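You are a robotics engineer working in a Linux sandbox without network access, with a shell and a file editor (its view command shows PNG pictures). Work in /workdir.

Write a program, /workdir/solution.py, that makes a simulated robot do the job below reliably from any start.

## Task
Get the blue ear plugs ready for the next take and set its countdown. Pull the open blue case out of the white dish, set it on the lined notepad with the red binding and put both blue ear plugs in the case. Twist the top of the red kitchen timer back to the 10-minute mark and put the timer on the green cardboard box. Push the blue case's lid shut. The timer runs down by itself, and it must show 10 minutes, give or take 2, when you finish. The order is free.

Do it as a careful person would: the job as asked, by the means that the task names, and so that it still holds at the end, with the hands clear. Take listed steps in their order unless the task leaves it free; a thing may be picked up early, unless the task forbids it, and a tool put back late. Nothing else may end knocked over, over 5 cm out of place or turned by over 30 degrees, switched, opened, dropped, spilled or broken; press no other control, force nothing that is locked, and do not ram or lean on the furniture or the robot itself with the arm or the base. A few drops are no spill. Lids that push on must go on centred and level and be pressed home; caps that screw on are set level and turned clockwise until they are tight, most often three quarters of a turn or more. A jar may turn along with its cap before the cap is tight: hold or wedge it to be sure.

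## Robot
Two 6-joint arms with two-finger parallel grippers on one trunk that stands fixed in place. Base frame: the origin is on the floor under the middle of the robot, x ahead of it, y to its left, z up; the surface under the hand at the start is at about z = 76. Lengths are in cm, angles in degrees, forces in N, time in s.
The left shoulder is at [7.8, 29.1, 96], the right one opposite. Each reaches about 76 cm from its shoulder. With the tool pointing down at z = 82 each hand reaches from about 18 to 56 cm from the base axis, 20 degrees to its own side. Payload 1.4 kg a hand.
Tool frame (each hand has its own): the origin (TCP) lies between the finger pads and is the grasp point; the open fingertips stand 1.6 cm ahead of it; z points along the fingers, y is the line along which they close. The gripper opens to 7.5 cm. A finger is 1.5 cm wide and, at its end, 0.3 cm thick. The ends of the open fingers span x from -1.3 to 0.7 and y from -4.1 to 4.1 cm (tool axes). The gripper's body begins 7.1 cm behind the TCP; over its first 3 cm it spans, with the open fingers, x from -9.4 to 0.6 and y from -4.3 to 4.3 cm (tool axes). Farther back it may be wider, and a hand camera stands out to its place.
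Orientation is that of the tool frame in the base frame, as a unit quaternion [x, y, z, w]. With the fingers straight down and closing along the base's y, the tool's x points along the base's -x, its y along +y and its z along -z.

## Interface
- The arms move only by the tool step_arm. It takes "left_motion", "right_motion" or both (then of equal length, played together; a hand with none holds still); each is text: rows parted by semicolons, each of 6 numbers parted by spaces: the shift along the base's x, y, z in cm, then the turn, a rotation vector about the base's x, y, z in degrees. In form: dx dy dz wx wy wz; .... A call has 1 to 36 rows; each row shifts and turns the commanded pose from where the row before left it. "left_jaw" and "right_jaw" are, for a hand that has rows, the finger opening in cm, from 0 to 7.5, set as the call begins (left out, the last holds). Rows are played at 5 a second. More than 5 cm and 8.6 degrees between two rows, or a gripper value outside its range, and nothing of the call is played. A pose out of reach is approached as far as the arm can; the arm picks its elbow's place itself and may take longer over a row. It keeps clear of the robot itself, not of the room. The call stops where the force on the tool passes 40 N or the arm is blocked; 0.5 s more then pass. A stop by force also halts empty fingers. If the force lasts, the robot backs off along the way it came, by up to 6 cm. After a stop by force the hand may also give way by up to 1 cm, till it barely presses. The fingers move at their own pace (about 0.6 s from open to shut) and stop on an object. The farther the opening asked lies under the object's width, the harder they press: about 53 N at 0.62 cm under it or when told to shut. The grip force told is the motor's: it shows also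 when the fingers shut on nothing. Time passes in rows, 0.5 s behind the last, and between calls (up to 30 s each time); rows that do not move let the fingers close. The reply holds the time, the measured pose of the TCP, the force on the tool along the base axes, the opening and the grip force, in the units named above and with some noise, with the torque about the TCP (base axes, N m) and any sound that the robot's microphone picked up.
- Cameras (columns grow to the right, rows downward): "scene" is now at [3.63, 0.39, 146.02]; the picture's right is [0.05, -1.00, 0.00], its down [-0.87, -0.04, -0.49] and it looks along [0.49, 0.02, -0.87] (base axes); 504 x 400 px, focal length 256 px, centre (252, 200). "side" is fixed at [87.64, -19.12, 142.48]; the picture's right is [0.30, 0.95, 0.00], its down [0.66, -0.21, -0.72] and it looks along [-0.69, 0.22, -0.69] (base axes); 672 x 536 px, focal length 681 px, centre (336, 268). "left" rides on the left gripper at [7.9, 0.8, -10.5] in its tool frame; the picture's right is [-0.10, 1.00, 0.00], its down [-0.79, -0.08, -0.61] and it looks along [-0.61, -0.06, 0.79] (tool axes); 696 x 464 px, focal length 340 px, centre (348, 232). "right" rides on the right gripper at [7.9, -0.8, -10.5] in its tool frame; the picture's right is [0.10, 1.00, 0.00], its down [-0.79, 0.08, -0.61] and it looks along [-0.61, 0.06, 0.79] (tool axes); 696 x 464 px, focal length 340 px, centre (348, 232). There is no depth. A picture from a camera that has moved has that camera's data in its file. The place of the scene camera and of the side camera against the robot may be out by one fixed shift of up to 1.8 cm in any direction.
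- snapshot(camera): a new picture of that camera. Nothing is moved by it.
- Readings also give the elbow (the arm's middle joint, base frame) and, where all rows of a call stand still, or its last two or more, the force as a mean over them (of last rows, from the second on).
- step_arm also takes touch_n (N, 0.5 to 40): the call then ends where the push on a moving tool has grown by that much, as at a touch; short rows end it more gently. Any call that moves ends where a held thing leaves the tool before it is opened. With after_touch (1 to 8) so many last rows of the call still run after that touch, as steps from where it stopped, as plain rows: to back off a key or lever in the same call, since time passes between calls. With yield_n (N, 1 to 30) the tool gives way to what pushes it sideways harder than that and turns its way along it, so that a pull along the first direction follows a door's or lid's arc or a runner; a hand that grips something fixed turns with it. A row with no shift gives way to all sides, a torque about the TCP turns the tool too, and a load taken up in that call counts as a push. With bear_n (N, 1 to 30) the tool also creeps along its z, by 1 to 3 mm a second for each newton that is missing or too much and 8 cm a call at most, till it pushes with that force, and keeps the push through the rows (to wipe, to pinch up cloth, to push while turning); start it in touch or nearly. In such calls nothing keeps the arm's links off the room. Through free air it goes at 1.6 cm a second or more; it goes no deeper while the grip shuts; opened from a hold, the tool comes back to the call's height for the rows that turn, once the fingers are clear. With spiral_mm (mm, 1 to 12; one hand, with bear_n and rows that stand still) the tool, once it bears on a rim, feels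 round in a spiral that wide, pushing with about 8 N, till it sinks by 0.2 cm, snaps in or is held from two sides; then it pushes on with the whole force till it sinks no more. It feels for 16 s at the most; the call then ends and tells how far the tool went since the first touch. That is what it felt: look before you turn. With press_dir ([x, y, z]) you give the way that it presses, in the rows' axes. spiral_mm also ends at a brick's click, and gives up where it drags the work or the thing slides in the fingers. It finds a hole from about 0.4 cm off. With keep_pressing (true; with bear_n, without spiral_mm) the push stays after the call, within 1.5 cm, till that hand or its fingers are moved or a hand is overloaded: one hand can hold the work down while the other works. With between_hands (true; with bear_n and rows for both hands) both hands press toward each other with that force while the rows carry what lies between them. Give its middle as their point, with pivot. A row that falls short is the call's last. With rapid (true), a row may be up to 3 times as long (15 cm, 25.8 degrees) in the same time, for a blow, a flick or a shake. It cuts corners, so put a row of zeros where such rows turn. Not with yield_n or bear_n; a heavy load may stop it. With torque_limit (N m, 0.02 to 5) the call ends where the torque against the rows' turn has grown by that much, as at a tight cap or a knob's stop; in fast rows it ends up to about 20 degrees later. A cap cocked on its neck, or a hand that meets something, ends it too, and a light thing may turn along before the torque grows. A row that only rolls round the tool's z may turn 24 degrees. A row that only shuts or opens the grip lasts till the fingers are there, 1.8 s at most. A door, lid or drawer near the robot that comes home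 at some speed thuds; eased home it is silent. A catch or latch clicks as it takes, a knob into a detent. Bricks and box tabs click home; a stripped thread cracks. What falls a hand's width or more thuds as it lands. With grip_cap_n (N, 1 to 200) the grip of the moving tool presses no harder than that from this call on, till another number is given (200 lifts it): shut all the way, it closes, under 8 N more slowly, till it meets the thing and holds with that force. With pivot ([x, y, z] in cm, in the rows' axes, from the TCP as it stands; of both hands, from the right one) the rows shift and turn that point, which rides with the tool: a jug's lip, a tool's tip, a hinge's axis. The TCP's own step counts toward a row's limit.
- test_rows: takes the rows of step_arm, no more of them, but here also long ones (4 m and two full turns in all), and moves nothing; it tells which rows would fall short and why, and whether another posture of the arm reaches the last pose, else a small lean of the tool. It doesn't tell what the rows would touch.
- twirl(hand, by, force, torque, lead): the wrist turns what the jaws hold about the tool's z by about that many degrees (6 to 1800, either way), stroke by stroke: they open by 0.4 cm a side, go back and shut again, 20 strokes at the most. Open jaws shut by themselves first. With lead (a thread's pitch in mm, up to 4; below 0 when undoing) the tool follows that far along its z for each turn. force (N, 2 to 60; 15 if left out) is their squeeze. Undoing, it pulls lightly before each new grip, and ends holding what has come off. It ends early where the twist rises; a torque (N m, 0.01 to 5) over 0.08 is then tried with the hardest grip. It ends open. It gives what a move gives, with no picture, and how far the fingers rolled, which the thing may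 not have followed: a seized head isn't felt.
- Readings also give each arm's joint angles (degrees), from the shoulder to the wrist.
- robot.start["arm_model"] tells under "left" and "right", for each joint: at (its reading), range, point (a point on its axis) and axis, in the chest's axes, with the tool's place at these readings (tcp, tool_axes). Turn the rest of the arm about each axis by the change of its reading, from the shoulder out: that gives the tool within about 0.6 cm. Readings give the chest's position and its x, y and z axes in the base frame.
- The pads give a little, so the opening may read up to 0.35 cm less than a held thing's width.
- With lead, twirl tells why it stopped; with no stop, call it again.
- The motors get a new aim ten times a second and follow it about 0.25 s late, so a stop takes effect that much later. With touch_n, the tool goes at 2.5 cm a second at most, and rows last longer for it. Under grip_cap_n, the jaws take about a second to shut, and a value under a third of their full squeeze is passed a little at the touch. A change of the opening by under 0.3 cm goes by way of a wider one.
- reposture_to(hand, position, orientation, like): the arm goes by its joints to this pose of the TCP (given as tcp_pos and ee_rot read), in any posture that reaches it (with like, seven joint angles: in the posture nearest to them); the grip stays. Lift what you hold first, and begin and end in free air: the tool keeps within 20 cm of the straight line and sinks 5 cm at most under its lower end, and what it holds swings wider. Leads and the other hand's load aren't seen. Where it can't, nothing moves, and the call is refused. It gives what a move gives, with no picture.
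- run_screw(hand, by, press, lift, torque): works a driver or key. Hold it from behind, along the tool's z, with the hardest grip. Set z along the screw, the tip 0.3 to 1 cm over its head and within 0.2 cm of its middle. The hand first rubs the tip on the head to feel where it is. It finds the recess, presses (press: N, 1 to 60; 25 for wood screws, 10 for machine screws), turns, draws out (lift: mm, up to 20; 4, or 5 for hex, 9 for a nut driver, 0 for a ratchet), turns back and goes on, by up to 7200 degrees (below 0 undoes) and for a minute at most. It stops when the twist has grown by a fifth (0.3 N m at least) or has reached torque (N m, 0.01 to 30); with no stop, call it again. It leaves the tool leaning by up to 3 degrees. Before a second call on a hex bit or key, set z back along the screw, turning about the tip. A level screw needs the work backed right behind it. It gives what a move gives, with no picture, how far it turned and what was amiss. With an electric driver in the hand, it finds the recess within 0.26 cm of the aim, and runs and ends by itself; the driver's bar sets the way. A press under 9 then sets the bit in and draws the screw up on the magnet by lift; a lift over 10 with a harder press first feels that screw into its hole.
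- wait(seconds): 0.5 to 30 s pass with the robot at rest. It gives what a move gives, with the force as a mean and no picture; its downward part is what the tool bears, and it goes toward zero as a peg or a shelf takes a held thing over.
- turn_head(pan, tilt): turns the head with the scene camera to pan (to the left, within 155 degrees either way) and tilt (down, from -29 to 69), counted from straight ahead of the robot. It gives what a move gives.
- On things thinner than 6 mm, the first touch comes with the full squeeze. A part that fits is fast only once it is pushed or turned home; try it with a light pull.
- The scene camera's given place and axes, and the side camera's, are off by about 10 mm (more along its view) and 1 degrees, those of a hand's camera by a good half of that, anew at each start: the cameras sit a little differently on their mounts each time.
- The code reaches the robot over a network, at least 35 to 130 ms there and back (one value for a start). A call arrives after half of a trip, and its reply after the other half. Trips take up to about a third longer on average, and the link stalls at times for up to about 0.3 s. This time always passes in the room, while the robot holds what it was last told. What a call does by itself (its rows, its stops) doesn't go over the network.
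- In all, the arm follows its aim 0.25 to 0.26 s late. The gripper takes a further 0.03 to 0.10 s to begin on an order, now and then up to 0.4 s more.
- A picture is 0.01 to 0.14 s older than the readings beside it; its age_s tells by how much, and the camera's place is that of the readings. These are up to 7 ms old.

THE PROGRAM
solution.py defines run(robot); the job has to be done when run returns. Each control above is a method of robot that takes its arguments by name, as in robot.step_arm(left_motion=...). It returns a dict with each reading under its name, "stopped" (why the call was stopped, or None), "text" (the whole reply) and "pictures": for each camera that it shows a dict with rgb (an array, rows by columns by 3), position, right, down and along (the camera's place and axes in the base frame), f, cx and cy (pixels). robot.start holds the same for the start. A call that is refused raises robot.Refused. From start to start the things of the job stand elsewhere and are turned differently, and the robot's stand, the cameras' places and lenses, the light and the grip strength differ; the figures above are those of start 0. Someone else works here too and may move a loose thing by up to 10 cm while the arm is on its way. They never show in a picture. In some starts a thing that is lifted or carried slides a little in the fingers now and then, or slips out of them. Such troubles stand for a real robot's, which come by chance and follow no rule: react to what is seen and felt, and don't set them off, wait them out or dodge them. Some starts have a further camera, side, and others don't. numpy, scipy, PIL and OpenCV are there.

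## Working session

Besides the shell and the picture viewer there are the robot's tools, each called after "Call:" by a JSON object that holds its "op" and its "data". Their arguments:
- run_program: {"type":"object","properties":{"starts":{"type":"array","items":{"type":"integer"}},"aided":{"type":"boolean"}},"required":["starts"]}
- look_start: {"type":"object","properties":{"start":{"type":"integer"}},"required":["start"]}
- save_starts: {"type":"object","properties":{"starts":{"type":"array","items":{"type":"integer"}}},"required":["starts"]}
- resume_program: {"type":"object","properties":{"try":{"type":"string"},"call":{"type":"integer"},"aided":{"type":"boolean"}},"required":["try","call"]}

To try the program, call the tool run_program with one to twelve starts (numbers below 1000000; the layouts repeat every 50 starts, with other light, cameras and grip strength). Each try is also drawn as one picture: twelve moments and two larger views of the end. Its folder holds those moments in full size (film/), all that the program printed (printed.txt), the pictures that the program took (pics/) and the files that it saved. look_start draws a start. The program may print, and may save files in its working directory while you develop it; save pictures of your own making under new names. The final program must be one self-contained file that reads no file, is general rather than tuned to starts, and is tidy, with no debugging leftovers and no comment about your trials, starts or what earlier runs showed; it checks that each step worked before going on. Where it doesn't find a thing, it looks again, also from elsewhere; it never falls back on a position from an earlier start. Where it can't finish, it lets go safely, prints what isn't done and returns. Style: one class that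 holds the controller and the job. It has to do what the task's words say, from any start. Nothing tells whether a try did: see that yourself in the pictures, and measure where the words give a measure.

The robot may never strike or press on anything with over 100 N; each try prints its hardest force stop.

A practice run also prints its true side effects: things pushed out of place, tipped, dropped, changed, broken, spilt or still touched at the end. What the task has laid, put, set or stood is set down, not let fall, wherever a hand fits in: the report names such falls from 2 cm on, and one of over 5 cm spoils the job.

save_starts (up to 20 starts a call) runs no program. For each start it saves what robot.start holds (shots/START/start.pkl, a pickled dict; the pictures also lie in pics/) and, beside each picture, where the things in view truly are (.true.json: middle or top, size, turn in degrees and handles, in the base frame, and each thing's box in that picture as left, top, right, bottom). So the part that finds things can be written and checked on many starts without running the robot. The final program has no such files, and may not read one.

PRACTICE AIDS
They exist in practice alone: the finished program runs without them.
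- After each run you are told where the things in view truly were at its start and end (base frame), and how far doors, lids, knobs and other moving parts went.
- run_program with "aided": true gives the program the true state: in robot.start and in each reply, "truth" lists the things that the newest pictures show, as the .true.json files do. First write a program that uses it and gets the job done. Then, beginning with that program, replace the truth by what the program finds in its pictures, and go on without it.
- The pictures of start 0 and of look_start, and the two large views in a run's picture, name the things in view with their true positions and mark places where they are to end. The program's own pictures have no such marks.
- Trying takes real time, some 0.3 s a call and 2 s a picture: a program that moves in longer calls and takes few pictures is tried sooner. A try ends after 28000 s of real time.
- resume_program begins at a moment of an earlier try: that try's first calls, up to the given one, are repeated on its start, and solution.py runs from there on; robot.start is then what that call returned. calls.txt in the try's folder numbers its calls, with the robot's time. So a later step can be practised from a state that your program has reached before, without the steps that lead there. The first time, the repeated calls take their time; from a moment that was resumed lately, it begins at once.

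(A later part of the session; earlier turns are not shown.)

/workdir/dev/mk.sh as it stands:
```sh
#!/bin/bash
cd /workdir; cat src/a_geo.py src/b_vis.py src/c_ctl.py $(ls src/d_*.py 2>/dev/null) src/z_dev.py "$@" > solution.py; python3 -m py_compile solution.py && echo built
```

Call:
{"op": "run_program", "data": {"starts": [40,41,42,43,44,45,46,47,48,49]}}

```text
start 40: the program ran to its end; ended at 187 s after 152 calls; force stops 0; side effects: none; picture: runs/033_start40/film.png
truly, at the start (base frame, cm): ear plug case middle [55.0, 9.0, 77.6], turned -90.0 degrees; test log pad middle [42.0, -1.4, 76.3], turned -175.0 degrees; two-flange ear plug middle [37.1, 13.0, 76.5], turned -114.0 degrees; two-flange ear plug middle [30.0, 7.7, 76.6], turned -50.0 degrees; dial middle [41.0, -15.0, 80.8], turned to 104.2 degrees (shut 0.0, open 355.0); kitchen timer middle [41.0, -15.0, 77.7], turned -90.0 degrees; large ear plug box middle [50.6, -24.2, 77.3], turned 167.0 degrees; ear plug case lid middle [51.7, 9.0, 80.1], turned to 120.0 degrees (shut 0.0, open 170.0); drying dish middle [55.0, 9.0, 77.2], turned -90.0 degrees; table tripod middle [55.1, -42.8, 94.2], turned -90.0 degrees; pocket camera middle [55.0, -45.1, 109.4], turned -112.0 degrees; camera swivel arm middle [55.6, -43.5, 114.3], turned to -0.0 degrees (shut -90.0, open 90.0)
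truly, at the end (base frame, cm): ear plug case middle [42.0, -3.7, 77.5], turned -135.0 degrees; test log pad middle [42.0, -1.4, 76.3], turned -175.0 degrees; two-flange ear plug middle [42.2, -3.5, 77.4], turned -48.0 degrees; two-flange ear plug middle [41.3, -4.2, 77.5], turned 130.0 degrees; dial middle [50.5, -24.5, 83.4], turned to 59.1 degrees (shut 0.0, open 355.0); kitchen timer middle [50.5, -24.5, 80.3], turned -90.0 degrees; large ear plug box middle [50.6, -24.2, 77.3], turned 167.0 degrees; ear plug case lid middle [42.0, -3.7, 78.7], turned to -0.0 degrees (shut 0.0, open 170.0); mobile phone middle [50.3, -50.5, 108.4], turned -112.0 degrees; table tripod middle [55.1, -42.8, 94.2], turned -90.0 degrees; pocket camera middle [55.0, -45.1, 109.4], turned -112.0 degrees; camera head middle [55.3, -44.6, 114.6], turned to -0.0 degrees (shut -45.0, open 45.0); camera swivel arm middle [55.6, -43.5, 114.3], turned to -0.0 degrees (shut -90.0, open 90.0); demonstration ear block middle [51.5, 63.4, 78.1], turned -90.0 degrees; camera cable middle [66.4, -38.1, 89.2]
truly, parts that move: dial turns from 0 (shut) to 355 (open) degrees: 104.2 at the start, 59.1 to 104.2 on the way, 59.1 at the end; ear plug case lid turns from 0 (shut) to 170 (open) degrees: 120 at the start, -0 to 120.1 on the way, -0 at the end; camera swivel arm turns from -90 (shut) to 90 (open) degrees: -0 at the start, -0 to -0 on the way, -0 at the end; right mouse button slides from 0 (shut) to 1 (open) mm: -0 at the start, -0 to -0 on the way, -0 at the end; mouse wheel turns from 0 (shut) to 360 (open) degrees: -0 at the start, -0 to -0 on the way, -0 at the end; camera head turns from -45 (shut) to 45 (open) degrees: -0 at the start, -0 to -0 on the way, -0 at the end; ear plug case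 lid turns from 0 (shut) to 170 (open) degrees: 120 at the start, 120 to 120 on the way, 120 at the end; ear plug case lid turns from 0 (shut) to 170 (open) degrees: 26 at the start, 26 to 26 on the way, 26 at the end
Done; the timer shows 9.9 minutes.

start 41: the program ran to its end; ended at 191 s after 157 calls; force stops 0; side effects: none; picture: runs/033_start41/film.png
truly, at the start (base frame, cm): ear plug case middle [60.0, 14.0, 77.6], turned -90.0 degrees; test log pad middle [44.4, 14.8, 76.3], turned -6.0 degrees; two-flange ear plug middle [27.1, 10.1, 76.6], turned -33.0 degrees; two-flange ear plug middle [32.1, -6.8, 76.6], turned -177.0 degrees; dial middle [46.0, -10.0, 80.8], turned to 104.2 degrees (shut 0.0, open 355.0); kitchen timer middle [46.0, -10.0, 77.7], turned -90.0 degrees; large ear plug box middle [58.0, -23.0, 77.3], turned -169.0 degrees; ear plug case lid middle [56.7, 14.0, 80.1], turned to 120.0 degrees (shut 0.0, open 170.0); drying dish middle [60.0, 14.0, 77.2], turned -90.0 degrees; table tripod middle [60.1, -37.8, 94.2], turned -90.0 degrees; pocket camera middle [60.0, -40.1, 109.4], turned -112.0 degrees; mobile phone middle [55.3, -45.5, 108.4], turned -112.0 degrees; camera swivel arm middle [60.6, -38.5, 114.3], turned to -0.0 degrees (shut -90.0, open 90.0); camera head middle [60.3, -39.6, 114.6], turned to -0.0 degrees (shut -45.0, open 45.0); small camera plug middle [62.7, -41.2, 105.9], turned -112.0 degrees
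truly, at the end (base frame, cm): ear plug case middle [44.2, 14.6, 77.5], turned -109.0 degrees; test log pad middle [44.4, 14.8, 76.3], turned -6.0 degrees; two-flange ear plug middle [44.1, 14.1, 77.4], turned -40.0 degrees; two-flange ear plug middle [44.2, 15.2, 77.4], turned 158.0 degrees; dial middle [57.6, -23.4, 83.4], turned to 60.2 degrees (shut 0.0, open 355.0); kitchen timer middle [57.6, -23.4, 80.3], turned -90.0 degrees; large ear plug box middle [58.0, -23.0, 77.3], turned -169.0 degrees; ear plug case lid middle [44.3, 14.6, 78.7], turned to -0.0 degrees (shut 0.0, open 170.0); mobile phone middle [55.3, -45.5, 108.4], turned -112.0 degrees; table tripod middle [60.1, -37.8, 94.2], turned -90.0 degrees; pocket camera middle [60.0, -40.1, 109.4], turned -112.0 degrees; small camera plug middle [62.7, -41.2, 105.9], turned -112.0 degrees; camera head middle [60.3, -39.6, 114.6], turned to -0.0 degrees (shut -45.0, open 45.0); camera swivel arm middle [60.6, -38.5, 114.3], turned to -0.0 degrees (shut -90.0, open 90.0); demonstration ear block middle [56.5, 68.4, 78.1], turned -90.0 degrees
truly, parts that move: dial turns from 0 (shut) to 355 (open) degrees: 104.2 at the start, 60.2 to 104.2 on the way, 60.2 at the end; ear plug case lid turns from 0 (shut) to 170 (open) degrees: 120 at the start, -0 to 120.3 on the way, -0 at the end; camera swivel arm turns from -90 (shut) to 90 (open) degrees: -0 at the start, -0 to -0 on the way, -0 at the end; camera head turns from -45 (shut) to 45 (open) degrees: -0 at the start, -0 to -0 on the way, -0 at the end; right mouse button slides from 0 (shut) to 1 (open) mm: -0 at the start, -0 to -0 on the way, -0 at the end; ear plug case lid turns from 0 (shut) to 170 (open) degrees: 120 at the start, 120 to 120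 on the way, 120 at the end; ear plug case lid turns from 0 (shut) to 170 (open) degrees: 26 at the start, 26 to 26 on the way, 26 at the end; ear plug case lid turns from 0 (shut) to 170 (open) degrees: 120 at the start, 120 to 120 on the way, 120 at the end
Done; the timer shows 10.1 minutes.

start 42: the program ran to its end; ended at 208 s after 167 calls; force stops 0; side effects: none; picture: runs/033_start42/film.png
truly, at the start (base frame, cm): ear plug case middle [55.0, 14.0, 77.6], turned -90.0 degrees; test log pad middle [39.6, 15.5, 76.3], turned -91.0 degrees; two-flange ear plug middle [30.0, 24.1, 76.6], turned 140.0 degrees; two-flange ear plug middle [21.7, 4.0, 76.6], turned 76.0 degrees; dial middle [41.0, -10.0, 80.8], turned to 104.2 degrees (shut 0.0, open 355.0); kitchen timer middle [41.0, -10.0, 77.7], turned -90.0 degrees; large ear plug box middle [61.7, -14.1, 77.3], turned 173.0 degrees; ear plug case lid middle [51.7, 14.0, 80.1], turned to 120.0 degrees (shut 0.0, open 170.0); drying dish middle [55.0, 14.0, 77.2], turned -90.0 degrees; table tripod middle [55.1, -37.8, 94.2], turned -90.0 degrees; pocket camera middle [55.0, -40.1, 109.4], turned -112.0 degrees
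truly, at the end (base frame, cm): ear plug case middle [43.5, 13.7, 77.5], turned -106.0 degrees; test log pad middle [39.6, 15.5, 76.3], turned -91.0 degrees; two-flange ear plug middle [43.7, 13.9, 77.4], turned 164.0 degrees; two-flange ear plug middle [43.1, 13.0, 77.4], turned 149.0 degrees; dial middle [61.6, -14.4, 83.4], turned to 59.9 degrees (shut 0.0, open 355.0); kitchen timer middle [61.6, -14.4, 80.3], turned -78.0 degrees; large ear plug box middle [61.7, -14.1, 77.3], turned 173.0 degrees; ear plug case lid middle [43.5, 13.7, 78.7], turned to -0.0 degrees (shut 0.0, open 170.0); mobile phone middle [50.3, -45.5, 108.4], turned -112.0 degrees; table tripod middle [55.1, -37.8, 94.2], turned -90.0 degrees; pocket camera middle [55.0, -40.1, 109.4], turned -112.0 degrees; camera power button middle [56.2, -41.3, 107.6], slid to -0.0 (shut 0.0, open 0.1); camera record button middle [56.7, -40.0, 107.6], slid to -0.0 (shut 0.0, open 0.1); small camera plug middle [57.7, -41.2, 105.9], turned -112.0 degrees; camera head middle [55.3, -39.6, 114.6], turned to -0.0 degrees (shut -45.0, open 45.0); camera swivel arm middle [55.6, -38.5, 114.3], turned to -0.0 degrees (shut -90.0, open 90.0)
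truly, parts that move: dial turns from 0 (shut) to 355 (open) degrees: 104.2 at the start, 59.9 to 104.2 on the way, 59.9 at the end; ear plug case lid turns from 0 (shut) to 170 (open) degrees: 120 at the start, -0 to 120.2 on the way, -0 at the end; camera record button slides from 0 (shut) to 1 (open) mm: -0 at the start, -0 to -0 on the way, -0 at the end; camera swivel arm turns from -90 (shut) to 90 (open) degrees: -0 at the start, -0 to -0 on the way, -0 at the end; camera power button slides from 0 (shut) to 1 (open) mm: -0 at the start, -0 to -0 on the way, -0 at the end; camera head turns from -45 (shut) to 45 (open) degrees: -0 at the start, -0 to -0 on the way, -0 at the end; right mouse button slides from 0 (shut) to 1 (open) mm: -0 at the start, -0 to -0 on the way, -0 at the end; left mouse button slides from 0 (shut) to 1 (open) mm: -0 at the start, -0 to -0 on the way, -0 at the end
Setback: the timer is no longer where it was
Done; the timer shows 10.0 minutes.

start 43: the program ran to its end; ended at 206 s after 155 calls; force stops 0; side effects: none; picture: runs/033_start43/film.png
truly, at the start (base frame, cm): ear plug case middle [60.0, 9.0, 77.6], turned -90.0 degrees; test log pad middle [45.3, -0.3, 76.3], turned -21.0 degrees; two-flange ear plug middle [30.7, 22.3, 76.6], turned -53.0 degrees; two-flange ear plug middle [38.5, 13.0, 76.6], turned 78.0 degrees; dial middle [46.0, -15.0, 80.8], turned to 104.2 degrees (shut 0.0, open 355.0); kitchen timer middle [46.0, -15.0, 77.7], turned -90.0 degrees; large ear plug box middle [63.7, -11.7, 77.3], turned -27.0 degrees; ear plug case lid middle [56.7, 9.0, 80.1], turned to 120.0 degrees (shut 0.0, open 170.0); drying dish middle [60.0, 9.0, 77.2], turned -90.0 degrees;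 table tripod middle [60.1, -42.8, 94.2], turned -90.0 degrees
truly, at the end (base frame, cm): ear plug case middle [42.5, -3.4, 77.5], turned -128.0 degrees; test log pad middle [45.3, -0.3, 76.3], turned -21.0 degrees; two-flange ear plug middle [41.9, -3.8, 77.4], turned -60.0 degrees; two-flange ear plug middle [42.8, -3.1, 77.4], turned 140.0 degrees; dial middle [63.9, -11.9, 83.4], turned to 58.6 degrees (shut 0.0, open 355.0); kitchen timer middle [63.9, -11.9, 80.3], turned -80.0 degrees; large ear plug box middle [63.7, -11.7, 77.3], turned -27.0 degrees; ear plug case lid middle [42.6, -3.4, 78.7], turned to -0.0 degrees (shut 0.0, open 170.0); mobile phone middle [55.3, -50.5, 108.4], turned -112.0 degrees; table tripod middle [60.1, -42.8, 94.2], turned -90.0 degrees; pocket camera middle [60.0, -45.1, 109.4], turned -112.0 degrees; camera head middle [60.3, -44.6, 114.6], turned to -0.0 degrees (shut -45.0, open 45.0); camera swivel arm middle [60.6, -43.5, 114.3], turned to -0.0 degrees (shut -90.0, open 90.0); demonstration ear block middle [56.5, 63.4, 78.1], turned -90.0 degrees
truly, parts that move: dial turns from 0 (shut) to 355 (open) degrees: 104.2 at the start, 58.6 to 104.2 on the way, 58.6 at the end; ear plug case lid turns from 0 (shut) to 170 (open) degrees: 120 at the start, -0 to 120.3 on the way, -0 at the end; camera swivel arm turns from -90 (shut) to 90 (open) degrees: -0 at the start, -0 to -0 on the way, -0 at the end; camera head turns from -45 (shut) to 45 (open) degrees: -0 at the start, -0 to -0 on the way, -0 at the end; ear plug case lid turns from 0 (shut) to 170 (open) degrees: 120 at the start, 120 to 120 on the way, 120 at the end; ear plug case lid turns from 0 (shut) to 170 (open) degrees: 26 at the start, 26 to 26 on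 the way, 26 at the end; right mouse button slides from 0 (shut) to 1 (open) mm: -0 at the start, -0 to -0 on the way, -0 at the end; ear plug case lid turns from 0 (shut) to 170 (open) degrees: 120 at the start, 120 to 120 on the way, 120 at the end
Done; the timer shows 9.8 minutes.

start 44: the program ran to its end; ended at 198 s after 160 calls; force stops 0; side effects: none; picture: runs/033_start44/film.png
truly, at the start (base frame, cm): ear plug case middle [60.0, 4.0, 77.6], turned -90.0 degrees; test log pad middle [39.1, 7.5, 76.3], turned -84.0 degrees; two-flange ear plug middle [42.9, 16.8, 76.5], turned 89.0 degrees; two-flange ear plug middle [32.3, -3.1, 76.6], turned -75.0 degrees; dial middle [46.0, -20.0, 80.8], turned to 104.2 degrees (shut 0.0, open 355.0); kitchen timer middle [46.0, -20.0, 77.7], turned -90.0 degrees; large ear plug box middle [68.8, -17.1, 77.3], turned -12.0 degrees; ear plug case lid middle [56.7, 4.0, 80.1], turned to 120.0 degrees (shut 0.0, open 170.0); drying dish middle [60.0, 4.0, 77.2], turned -90.0 degrees
truly, at the end (base frame, cm): ear plug case middle [35.6, 9.7, 77.5], turned -117.0 degrees; test log pad middle [39.1, 7.5, 76.3], turned -84.0 degrees; two-flange ear plug middle [35.3, 10.1, 77.4], turned 172.0 degrees; two-flange ear plug middle [35.4, 9.2, 77.4], turned -16.0 degrees; dial middle [68.8, -17.2, 83.4], turned to 59.7 degrees (shut 0.0, open 355.0); kitchen timer middle [68.8, -17.2, 80.3], turned -90.0 degrees; large ear plug box middle [68.9, -17.1, 77.3], turned -12.0 degrees; ear plug case lid middle [35.6, 9.7, 78.7], turned to -0.0 degrees (shut 0.0, open 170.0); mobile phone middle [55.3, -55.5, 108.4], turned -112.0 degrees; table tripod middle [60.1, -47.8, 94.2], turned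 -90.0 degrees; pocket camera middle [60.0, -50.1, 109.4], turned -112.0 degrees; camera head middle [60.3, -49.6, 114.6], turned to -0.0 degrees (shut -45.0, open 45.0); camera swivel arm middle [60.6, -48.5, 114.3], turned to -0.0 degrees (shut -90.0, open 90.0); demonstration ear block middle [56.5, 58.4, 78.1], turned -90.0 degrees
truly, parts that move: dial turns from 0 (shut) to 355 (open) degrees: 104.2 at the start, 59.7 to 104.2 on the way, 59.7 at the end; ear plug case lid turns from 0 (shut) to 170 (open) degrees: 120 at the start, -0 to 120.3 on the way, -0 at the end; camera head turns from -45 (shut) to 45 (open) degrees: -0 at the start, -0 to -0 on the way, -0 at the end; camera swivel arm turns from -90 (shut) to 90 (open) degrees: -0 at the start, -0 to -0 on the way, -0 at the end; ear plug case lid turns from 0 (shut) to 170 (open) degrees: 120 at the start, 120 to 120 on the way, 120 at the end; ear plug case lid turns from 0 (shut) to 170 (open) degrees: 26 at the start, 26 to 26 on the way, 26 at the end; right mouse button slides from 0 (shut) to 1 (open) mm: -0 at the start, -0 to -0 on the way, -0 at the end; ear plug case lid turns from 0 (shut) to 170 (open) degrees: 120 at the start, 120 to 120 on the way, 120 at the end
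Done; the timer shows 10.0 minutes.

start 45: the program ran to its end; ended at 208 s after 164 calls; force stops 0; side effects: none; picture: runs/033_start45/film.png
truly, at the start (base frame, cm): ear plug case middle [60.0, 14.0, 77.6], turned -90.0 degrees; test log pad middle [45.5, 22.5, 76.3], turned -2.0 degrees; two-flange ear plug middle [28.7, 24.5, 76.6], turned 39.0 degrees; two-flange ear plug middle [37.9, 4.1, 76.6], turned -165.0 degrees; dial middle [46.0, -10.0, 80.8], turned to 104.2 degrees (shut 0.0, open 355.0); kitchen timer middle [46.0, -10.0, 77.7], turned -90.0 degrees; large ear plug box middle [62.7, -5.3, 77.3], turned -118.0 degrees; ear plug case lid middle [56.7, 14.0, 80.1], turned to 120.0 degrees (shut 0.0, open 170.0); drying dish middle [60.0, 14.0, 77.2], turned -90.0 degrees
truly, at the end (base frame, cm): ear plug case middle [45.1, 22.5, 77.5], turned -93.0 degrees; test log pad middle [45.5, 22.5, 76.3], turned -2.0 degrees; two-flange ear plug middle [45.0, 22.1, 77.4], turned 0.0 degrees; two-flange ear plug middle [45.2, 23.2, 77.4], turned 170.0 degrees; dial middle [62.7, -5.5, 83.4], turned to 59.8 degrees (shut 0.0, open 355.0); kitchen timer middle [62.7, -5.5, 80.3], turned -83.0 degrees; large ear plug box middle [62.7, -5.3, 77.3], turned -118.0 degrees; ear plug case lid middle [45.2, 22.5, 78.7], turned to -0.0 degrees (shut 0.0, open 170.0); mobile phone middle [55.3, -45.5, 108.4], turned -112.0 degrees; table tripod middle [60.1, -37.8, 94.2], turned -90.0 degrees; pocket camera middle [60.0, -40.1, 109.4], turned -112.0 degrees; camera head middle [60.3, -39.6, 114.6], turned to -0.0 degrees (shut -45.0, open 45.0); camera swivel arm middle [60.6, -38.5, 114.3], turned to -0.0 degrees (shut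 -90.0, open 90.0); demonstration ear block middle [56.5, 68.4, 78.1], turned -90.0 degrees
truly, parts that move: dial turns from 0 (shut) to 355 (open) degrees: 104.2 at the start, 59.8 to 104.2 on the way, 59.8 at the end; ear plug case lid turns from 0 (shut) to 170 (open) degrees: 120 at the start, -0 to 120.3 on the way, -0 at the end; camera head turns from -45 (shut) to 45 (open) degrees: -0 at the start, -0 to -0 on the way, -0 at the end; camera swivel arm turns from -90 (shut) to 90 (open) degrees: -0 at the start, -0 to -0 on the way, -0 at the end; ear plug case lid turns from 0 (shut) to 170 (open) degrees: 120 at the start, 120 to 120 on the way, 120 at the end; ear plug case lid turns from 0 (shut) to 170 (open) degrees: 26 at the start, 26 to 26 on the way, 26 at the end; right mouse button slides from 0 (shut) to 1 (open) mm: -0 at the start, -0 to -0 on the way, -0 at the end; ear plug case lid turns from 0 (shut) to 170 (open) degrees: 120 at the start, 120 to 120 on the way, 120 at the end
Setback: the timer is no longer where it was
Done; the timer shows 10.0 minutes.

start 46: the program ran to its end; ended at 201 s after 160 calls; force stops 0; side effects: none; picture: runs/033_start46/film.png
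truly, at the start (base frame, cm): ear plug case middle [55.0, 9.0, 77.6], turned -90.0 degrees; test log pad middle [39.3, 15.4, 76.3], turned -176.0 degrees; two-flange ear plug middle [25.7, 12.7, 76.6], turned 76.0 degrees; two-flange ear plug middle [39.5, -6.0, 76.5], turned -134.0 degrees; dial middle [41.0, -15.0, 80.8], turned to 104.2 degrees (shut 0.0, open 355.0); kitchen timer middle [41.0, -15.0, 77.7], turned -90.0 degrees; large ear plug box middle [60.2, -24.0, 77.3], turned 117.0 degrees; ear plug case lid middle [51.7, 9.0, 80.1], turned to 120.0 degrees (shut 0.0, open 170.0); drying dish middle [55.0, 9.0, 77.2], turned -90.0 degrees
truly, at the end (base frame, cm): ear plug case middle [40.6, 19.3, 77.5], turned -99.0 degrees; test log pad middle [39.3, 15.4, 76.3], turned -176.0 degrees; two-flange ear plug middle [40.6, 18.6, 77.4], turned 169.0 degrees; two-flange ear plug middle [40.7, 19.8, 77.4], turned 172.0 degrees; dial middle [60.3, -24.2, 83.4], turned to 59.8 degrees (shut 0.0, open 355.0); kitchen timer middle [60.3, -24.2, 80.3], turned -90.0 degrees; large ear plug box middle [60.2, -24.0, 77.3], turned 117.0 degrees; ear plug case lid middle [40.7, 19.2, 78.7], turned to -0.0 degrees (shut 0.0, open 170.0); mobile phone middle [50.3, -50.5, 108.4], turned -112.0 degrees; table tripod middle [55.1, -42.8, 94.2], turned -90.0 degrees; pocket camera middle [55.0, -45.1, 109.4], turned -112.0 degrees; camera head middle [55.3, -44.6, 114.6], turned to -0.0 degrees (shut -45.0, open 45.0); camera swivel arm middle [55.6, -43.5, 114.3], turned to -0.0 degrees (shut -90.0, open 90.0); demonstration ear block middle [51.5, 63.4, 78.1], turned -90.0 degrees; camera cable middle [66.4, -38.1, 89.2]
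truly, parts that move: dial turns from 0 (shut) to 355 (open) degrees: 104.2 at the start, 59.8 to 104.2 on the way, 59.8 at the end; ear plug case lid turns from 0 (shut) to 170 (open) degrees: 120 at the start, -0 to 120.3 on the way, -0 at the end; camera swivel arm turns from -90 (shut) to 90 (open) degrees: -0 at the start, -0 to -0 on the way, -0 at the end; camera head turns from -45 (shut) to 45 (open) degrees: -0 at the start, -0 to -0 on the way, -0 at the end; right mouse button slides from 0 (shut) to 1 (open) mm: -0 at the start, -0 to -0 on the way, -0 at the end; ear plug case lid turns from 0 (shut) to 170 (open) degrees: 120 at the start, 120 to 120 on the way, 120 at the end; ear plug case lid turns from 0 (shut) to 170 (open) degrees: 26 at the start, 26 to 26 on the way, 26 at the end; ear plug case lid turns from 0 (shut) to 170 (open) degrees: 120 at the start, 120 to 120 on the way, 120 at the end
Done; the timer shows 10.0 minutes.

start 47: the program ran to its end; ended at 266 s after 198 calls; force stops 0; side effects: none; picture: runs/033_start47/film.png
truly, at the start (base frame, cm): ear plug case middle [50.0, 9.0, 77.6], turned -90.0 degrees; test log pad middle [32.8, 5.8, 76.3], turned 176.0 degrees; two-flange ear plug middle [26.1, 18.4, 76.6], turned -28.0 degrees; two-flange ear plug middle [18.3, 10.2, 76.6], turned 33.0 degrees; dial middle [36.0, -15.0, 80.8], turned to 104.2 degrees (shut 0.0, open 355.0); kitchen timer middle [36.0, -15.0, 77.7], turned -90.0 degrees; large ear plug box middle [54.4, -13.3, 77.3], turned -20.0 degrees; ear plug case lid middle [46.7, 9.0, 80.1], turned to 120.0 degrees (shut 0.0, open 170.0); drying dish middle [50.0, 9.0, 77.2], turned -90.0 degrees; table tripod middle [50.1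, -42.8, 94.2], turned -90.0 degrees
truly, at the end (base frame, cm): ear plug case middle [35.4, 3.2, 77.5], turned -131.0 degrees; test log pad middle [32.8, 5.8, 76.3], turned 176.0 degrees; two-flange ear plug middle [35.9, 3.5, 77.4], turned -25.0 degrees; two-flange ear plug middle [35.2, 2.7, 77.4], turned -17.0 degrees; dial middle [54.0, -13.7, 83.4], turned to 58.3 degrees (shut 0.0, open 355.0); kitchen timer middle [54.0, -13.7, 80.3], turned -94.0 degrees; large ear plug box middle [54.4, -13.3, 77.3], turned -20.0 degrees; ear plug case lid middle [35.5, 3.2, 78.7], turned to -0.0 degrees (shut 0.0, open 170.0); mobile phone middle [45.3, -50.5, 108.4], turned -112.0 degrees; table tripod middle [50.1, -42.8, 94.2], turned -90.0 degrees; pocket camera middle [50.0, -45.1, 109.4], turned -112.0 degrees; camera head middle [50.3, -44.6, 114.6], turned to -0.0 degrees (shut -45.0, open 45.0); camera swivel arm middle [50.6, -43.5, 114.3], turned to -0.0 degrees (shut -90.0, open 90.0); demonstration ear block middle [46.5, 63.4, 78.1], turned -90.0 degrees; camera cable middle [61.4, -38.1, 89.2]; laptop lid middle [70.3, -49.8, 96.6], turned to 113.5 degrees (shut 0.0, open 135.0)
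truly, parts that move: dial turns from 0 (shut) to 355 (open) degrees: 104.2 at the start, 58.3 to 104.2 on the way, 58.3 at the end; ear plug case lid turns from 0 (shut) to 170 (open) degrees: 120 at the start, -0 to 120.3 on the way, -0 at the end; camera swivel arm turns from -90 (shut) to 90 (open) degrees: -0 at the start, -0 to -0 on the way, -0 at the end; camera head turns from -45 (shut) to 45 (open) degrees: -0 at the start, -0 to -0 on the way, -0 at the end; right mouse button slides from 0 (shut) to 1 (open) mm: -0 at the start, -0 to -0 on the way, -0 at the end; mouse wheel turns from 0 (shut) to 360 (open) degrees: -0 at the start, -0 to -0 on the way, -0 at the end; laptop lid turns from 0 (shut) to 135 (open) degrees: 113.5 at the start, 113.5 to 113.5 on the way, 113.5 at the end; ear plug case lid turns from 0 (shut) to 170 (open) degrees: 120 at the start, 120 to 120 on the way, 120 at the end
Setback: the left hand did not get there: it fell short
Setback: the right hand did not get there: it fell short
Setback: the timer is no longer where it was
Done; the timer shows 9.7 minutes.

start 48: the program ran to its end; ended at 226 s after 178 calls; force stops 0; side effects: none; picture: runs/033_start48/film.png
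truly, at the start (base frame, cm): ear plug case middle [55.0, 4.0, 77.6], turned -90.0 degrees; test log pad middle [32.4, 11.8, 76.3], turned -126.0 degrees; two-flange ear plug middle [22.0, -2.4, 76.6], turned -43.0 degrees; two-flange ear plug middle [36.6, -6.5, 76.6], turned -158.0 degrees; dial middle [41.0, -20.0, 80.8], turned to 104.2 degrees (shut 0.0, open 355.0); kitchen timer middle [41.0, -20.0, 77.7], turned -90.0 degrees; large ear plug box middle [56.9, -14.0, 77.3], turned 59.0 degrees; ear plug case lid middle [51.7, 4.0, 80.1], turned to 120.0 degrees (shut 0.0, open 170.0); drying dish middle [55.0, 4.0, 77.2], turned -90.0 degrees; table tripod middle [55.1, -47.8, 94.2], turned -90.0 degrees; pocket camera middle [55.0, -50.1, 109.4], turned -112.0 degrees
truly, at the end (base frame, cm): ear plug case middle [33.2, 12.1, 77.5], turned -122.0 degrees; test log pad middle [32.4, 11.8, 76.3], turned -126.0 degrees; two-flange ear plug middle [32.8, 11.5, 77.4], turned -32.0 degrees; two-flange ear plug middle [33.5, 12.3, 77.4], turned 151.0 degrees; dial middle [56.6, -14.3, 83.4], turned to 59.3 degrees (shut 0.0, open 355.0); kitchen timer middle [56.6, -14.3, 80.3], turned -80.0 degrees; large ear plug box middle [56.9, -14.0, 77.3], turned 59.0 degrees; ear plug case lid middle [33.2, 12.0, 78.7], turned to -0.0 degrees (shut 0.0, open 170.0); mobile phone middle [50.3, -55.5, 108.4], turned -112.0 degrees; table tripod middle [55.1, -47.8, 94.2], turned -90.0 degrees; pocket camera middle [55.0, -50.1, 109.4], turned -112.0 degrees; camera head middle [55.3, -49.6, 114.6], turned to -0.0 degrees (shut -45.0, open 45.0); camera swivel arm middle [55.6, -48.5, 114.3], turned to -0.0 degrees (shut -90.0, open 90.0); demonstration ear block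 middle [51.5, 58.4, 78.1], turned -90.0 degrees; camera cable middle [66.4, -43.1, 89.2]
truly, parts that move: dial turns from 0 (shut) to 355 (open) degrees: 104.2 at the start, 59.3 to 104.2 on the way, 59.3 at the end; ear plug case lid turns from 0 (shut) to 170 (open) degrees: 120 at the start, -0 to 120.1 on the way, -0 at the end; camera swivel arm turns from -90 (shut) to 90 (open) degrees: -0 at the start, -0 to -0 on the way, -0 at the end; camera head turns from -45 (shut) to 45 (open) degrees: -0 at the start, -0 to -0 on the way, -0 at the end; right mouse button slides from 0 (shut) to 1 (open) mm: -0 at the start, -0 to -0 on the way, -0 at the end; mouse wheel turns from 0 (shut) to 360 (open) degrees: -0 at the start, -0 to -0 on the way, -0 at the end; ear plug case lid turns from 0 (shut) to 170 (open) degrees: 120 at the start, 120 to 120 on the way, 120 at the end; ear plug case lid turns from 0 (shut) to 170 (open) degrees: 26 at the start, 26 to 26 on the way, 26 at the end
Done; the timer shows 9.9 minutes.

start 49: the program ran to its end; ended at 189 s after 164 calls; force stops 0; side effects: none; picture: runs/033_start49/film.png
truly, at the start (base frame, cm): ear plug case middle [55.0, 14.0, 77.6], turned -90.0 degrees; test log pad middle [35.4, 23.8, 76.3], turned 3.0 degrees; two-flange ear plug middle [26.7, 26.0, 76.6], turned 106.0 degrees; two-flange ear plug middle [42.5, 1.6, 76.6], turned 58.0 degrees; dial middle [41.0, -10.0, 80.8], turned to 104.2 degrees (shut 0.0, open 355.0); kitchen timer middle [41.0, -10.0, 77.7], turned -90.0 degrees; large ear plug box middle [54.6, -3.3, 77.3], turned -20.0 degrees; ear plug case lid middle [51.7, 14.0, 80.1], turned to 120.0 degrees (shut 0.0, open 170.0); drying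 dish middle [55.0, 14.0, 77.2], turned -90.0 degrees; table tripod middle [55.1, -37.8, 94.2], turned -90.0 degrees; pocket camera middle [55.0, -40.1, 109.4], turned -112.0 degrees
truly, at the end (base frame, cm): ear plug case middle [37.6, 20.4, 77.5], turned -92.0 degrees; test log pad middle [35.4, 23.8, 76.3], turned 3.0 degrees; two-flange ear plug middle [37.5, 19.9, 77.4], turned 172.0 degrees; two-flange ear plug middle [37.6, 21.0, 77.4], turned 5.0 degrees; dial middle [54.4, -3.6, 83.4], turned to 59.4 degrees (shut 0.0, open 355.0); kitchen timer middle [54.4, -3.6, 80.3], turned -70.0 degrees; large ear plug box middle [54.6, -3.3, 77.3], turned -20.0 degrees; ear plug case lid middle [37.7, 20.4, 78.7], turned to -0.0 degrees (shut 0.0, open 170.0); mobile phone middle [50.3, -45.5, 108.4], turned -112.0 degrees; table tripod middle [55.1, -37.8, 94.2], turned -90.0 degrees; pocket camera middle [55.0, -40.1, 109.4], turned -112.0 degrees; camera head middle [55.3, -39.6, 114.6], turned to -0.0 degrees (shut -45.0, open 45.0); camera swivel arm middle [55.6, -38.5, 114.3], turned to -0.0 degrees (shut -90.0, open 90.0); demonstration ear block middle [51.5, 68.4, 78.1], turned -90.0 degrees; camera cable middle [66.4, -33.1, 89.2]
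truly, parts that move: dial turns from 0 (shut) to 355 (open) degrees: 104.2 at the start, 59.4 to 104.2 on the way, 59.4 at the end; ear plug case lid turns from 0 (shut) to 170 (open) degrees: 120 at the start, -0 to 120.9 on the way, -0 at the end; camera swivel arm turns from -90 (shut) to 90 (open) degrees: -0 at the start, -0 to -0 on the way, -0 at the end; camera head turns from -45 (shut) to 45 (open) degrees: -0 at the start, -0 to -0 on the way, -0 at the end; right mouse button slides from 0 (shut) to 1 (open) mm: -0 at the start, -0 to -0 on the way, -0 at the end; ear plug case lid turns from 0 (shut) to 170 (open) degrees: 120 at the start, 120 to 120 on the way, 120 at the end; ear plug case lid turns from 0 (shut) to 170 (open) degrees: 26 at the start, 26 to 26 on the way, 26 at the end; ear plug case lid turns from 0 (shut) to 170 (open) degrees: 120 at the start, 120 to 120 on the way, 120 at the end
Done; the timer shows 9.9 minutes.
```

View /workdir/runs/033_start47/film.png

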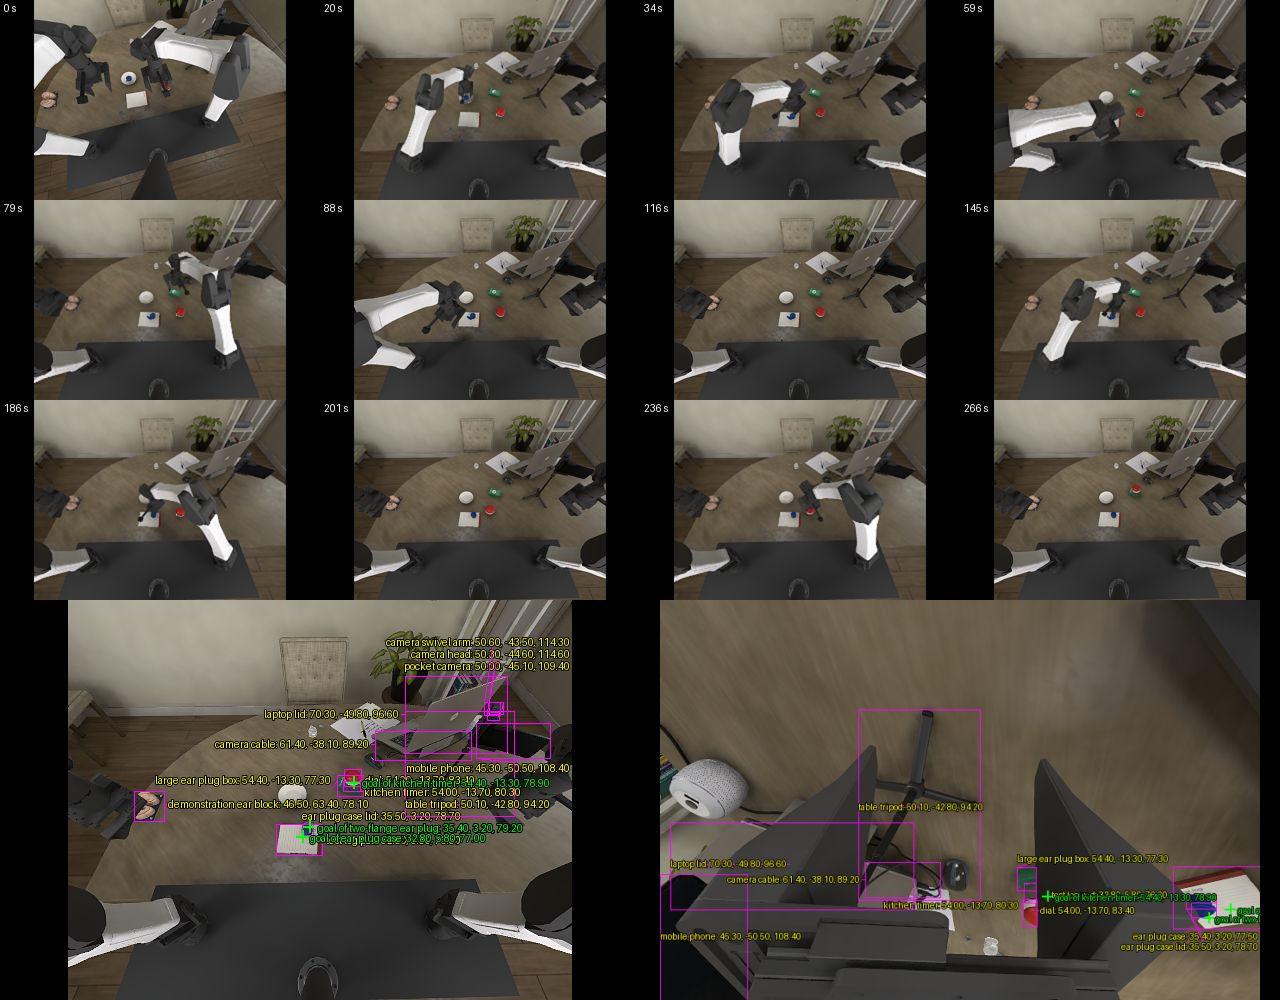

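```bash
cd /workdir && cp solution.py solution_033.py && mv solution_033.py dev/ && cut -c1-170 runs/033_start47/calls.txt | sed -n 30,110p
```

```text
30 31.2 s step_arm
31 32.6 s step_arm
32 34.0 s step_arm
33 34.1 s snapshot
34 36.3 s step_arm
35 36.4 s snapshot
36 38.3 s step_arm
37 38.4 s snapshot
38 39.7 s step_arm
39 39.8 s snapshot
40 40.9 s step_arm
41 41.7 s step_arm
42 43.5 s step_arm
43 44.6 s step_arm
44 47.7 s step_arm
45 47.7 s snapshot
46 49.6 s step_arm
47 49.6 s snapshot
48 50.7 s step_arm
49 51.4 s step_arm
50 52.2 s step_arm
51 53.2 s step_arm
52 54.7 s step_arm
53 55.8 s step_arm
54 55.8 s snapshot
55 59.0 s step_arm
56 59.1 s snapshot
57 68.0 s step_arm
58 73.6 s step_arm
59 73.6 s snapshot
60 76.0 s step_arm
61 78.9 s step_arm
62 79.0 s snapshot
63 79.2 s snapshot
64 82.3 s step_arm
65 84.2 s step_arm
66 86.2 s step_arm
67 87.6 s step_arm
68 87.7 s snapshot
69 87.9 s snapshot
70 90.0 s step_arm
71 90.0 s snapshot
72 98.9 s step_arm
73 100.8 s step_arm
74 102.8 s step_arm
75 106.7 s step_arm
76 106.8 s snapshot
77 108.1 s step_arm
78 115.6 s step_arm
79 115.7 s snapshot
80 117.9 s step_arm
81 120.9 s step_arm
82 121.0 s snapshot
83 129.2 s step_arm
84 129.2 s snapshot
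85 130.8 s step_arm
86 131.6 s step_arm
87 131.6 s snapshot
88 133.0 s step_arm
89 133.8 s step_arm
90 134.6 s step_arm
91 135.3 s step_arm
92 137.1 s step_arm
93 138.3 s step_arm
94 140.9 s step_arm
95 140.9 s snapshot
96 142.7 s step_arm
97 142.7 s snapshot
98 143.9 s step_arm
99 144.7 s step_arm
100 145.5 s step_arm
101 146.2 s step_arm
102 147.0 s step_arm
103 147.8 s step_arm
104 148.7 s step_arm
105 150.1 s step_arm
106 151.6 s step_arm
107 151.6 s snapshot
108 156.3 s step_arm
109 158.3 s step_arm
110 160.2 s step_arm
```

```bash
cd /workdir && dev/mk.sh
```

```text
built
```

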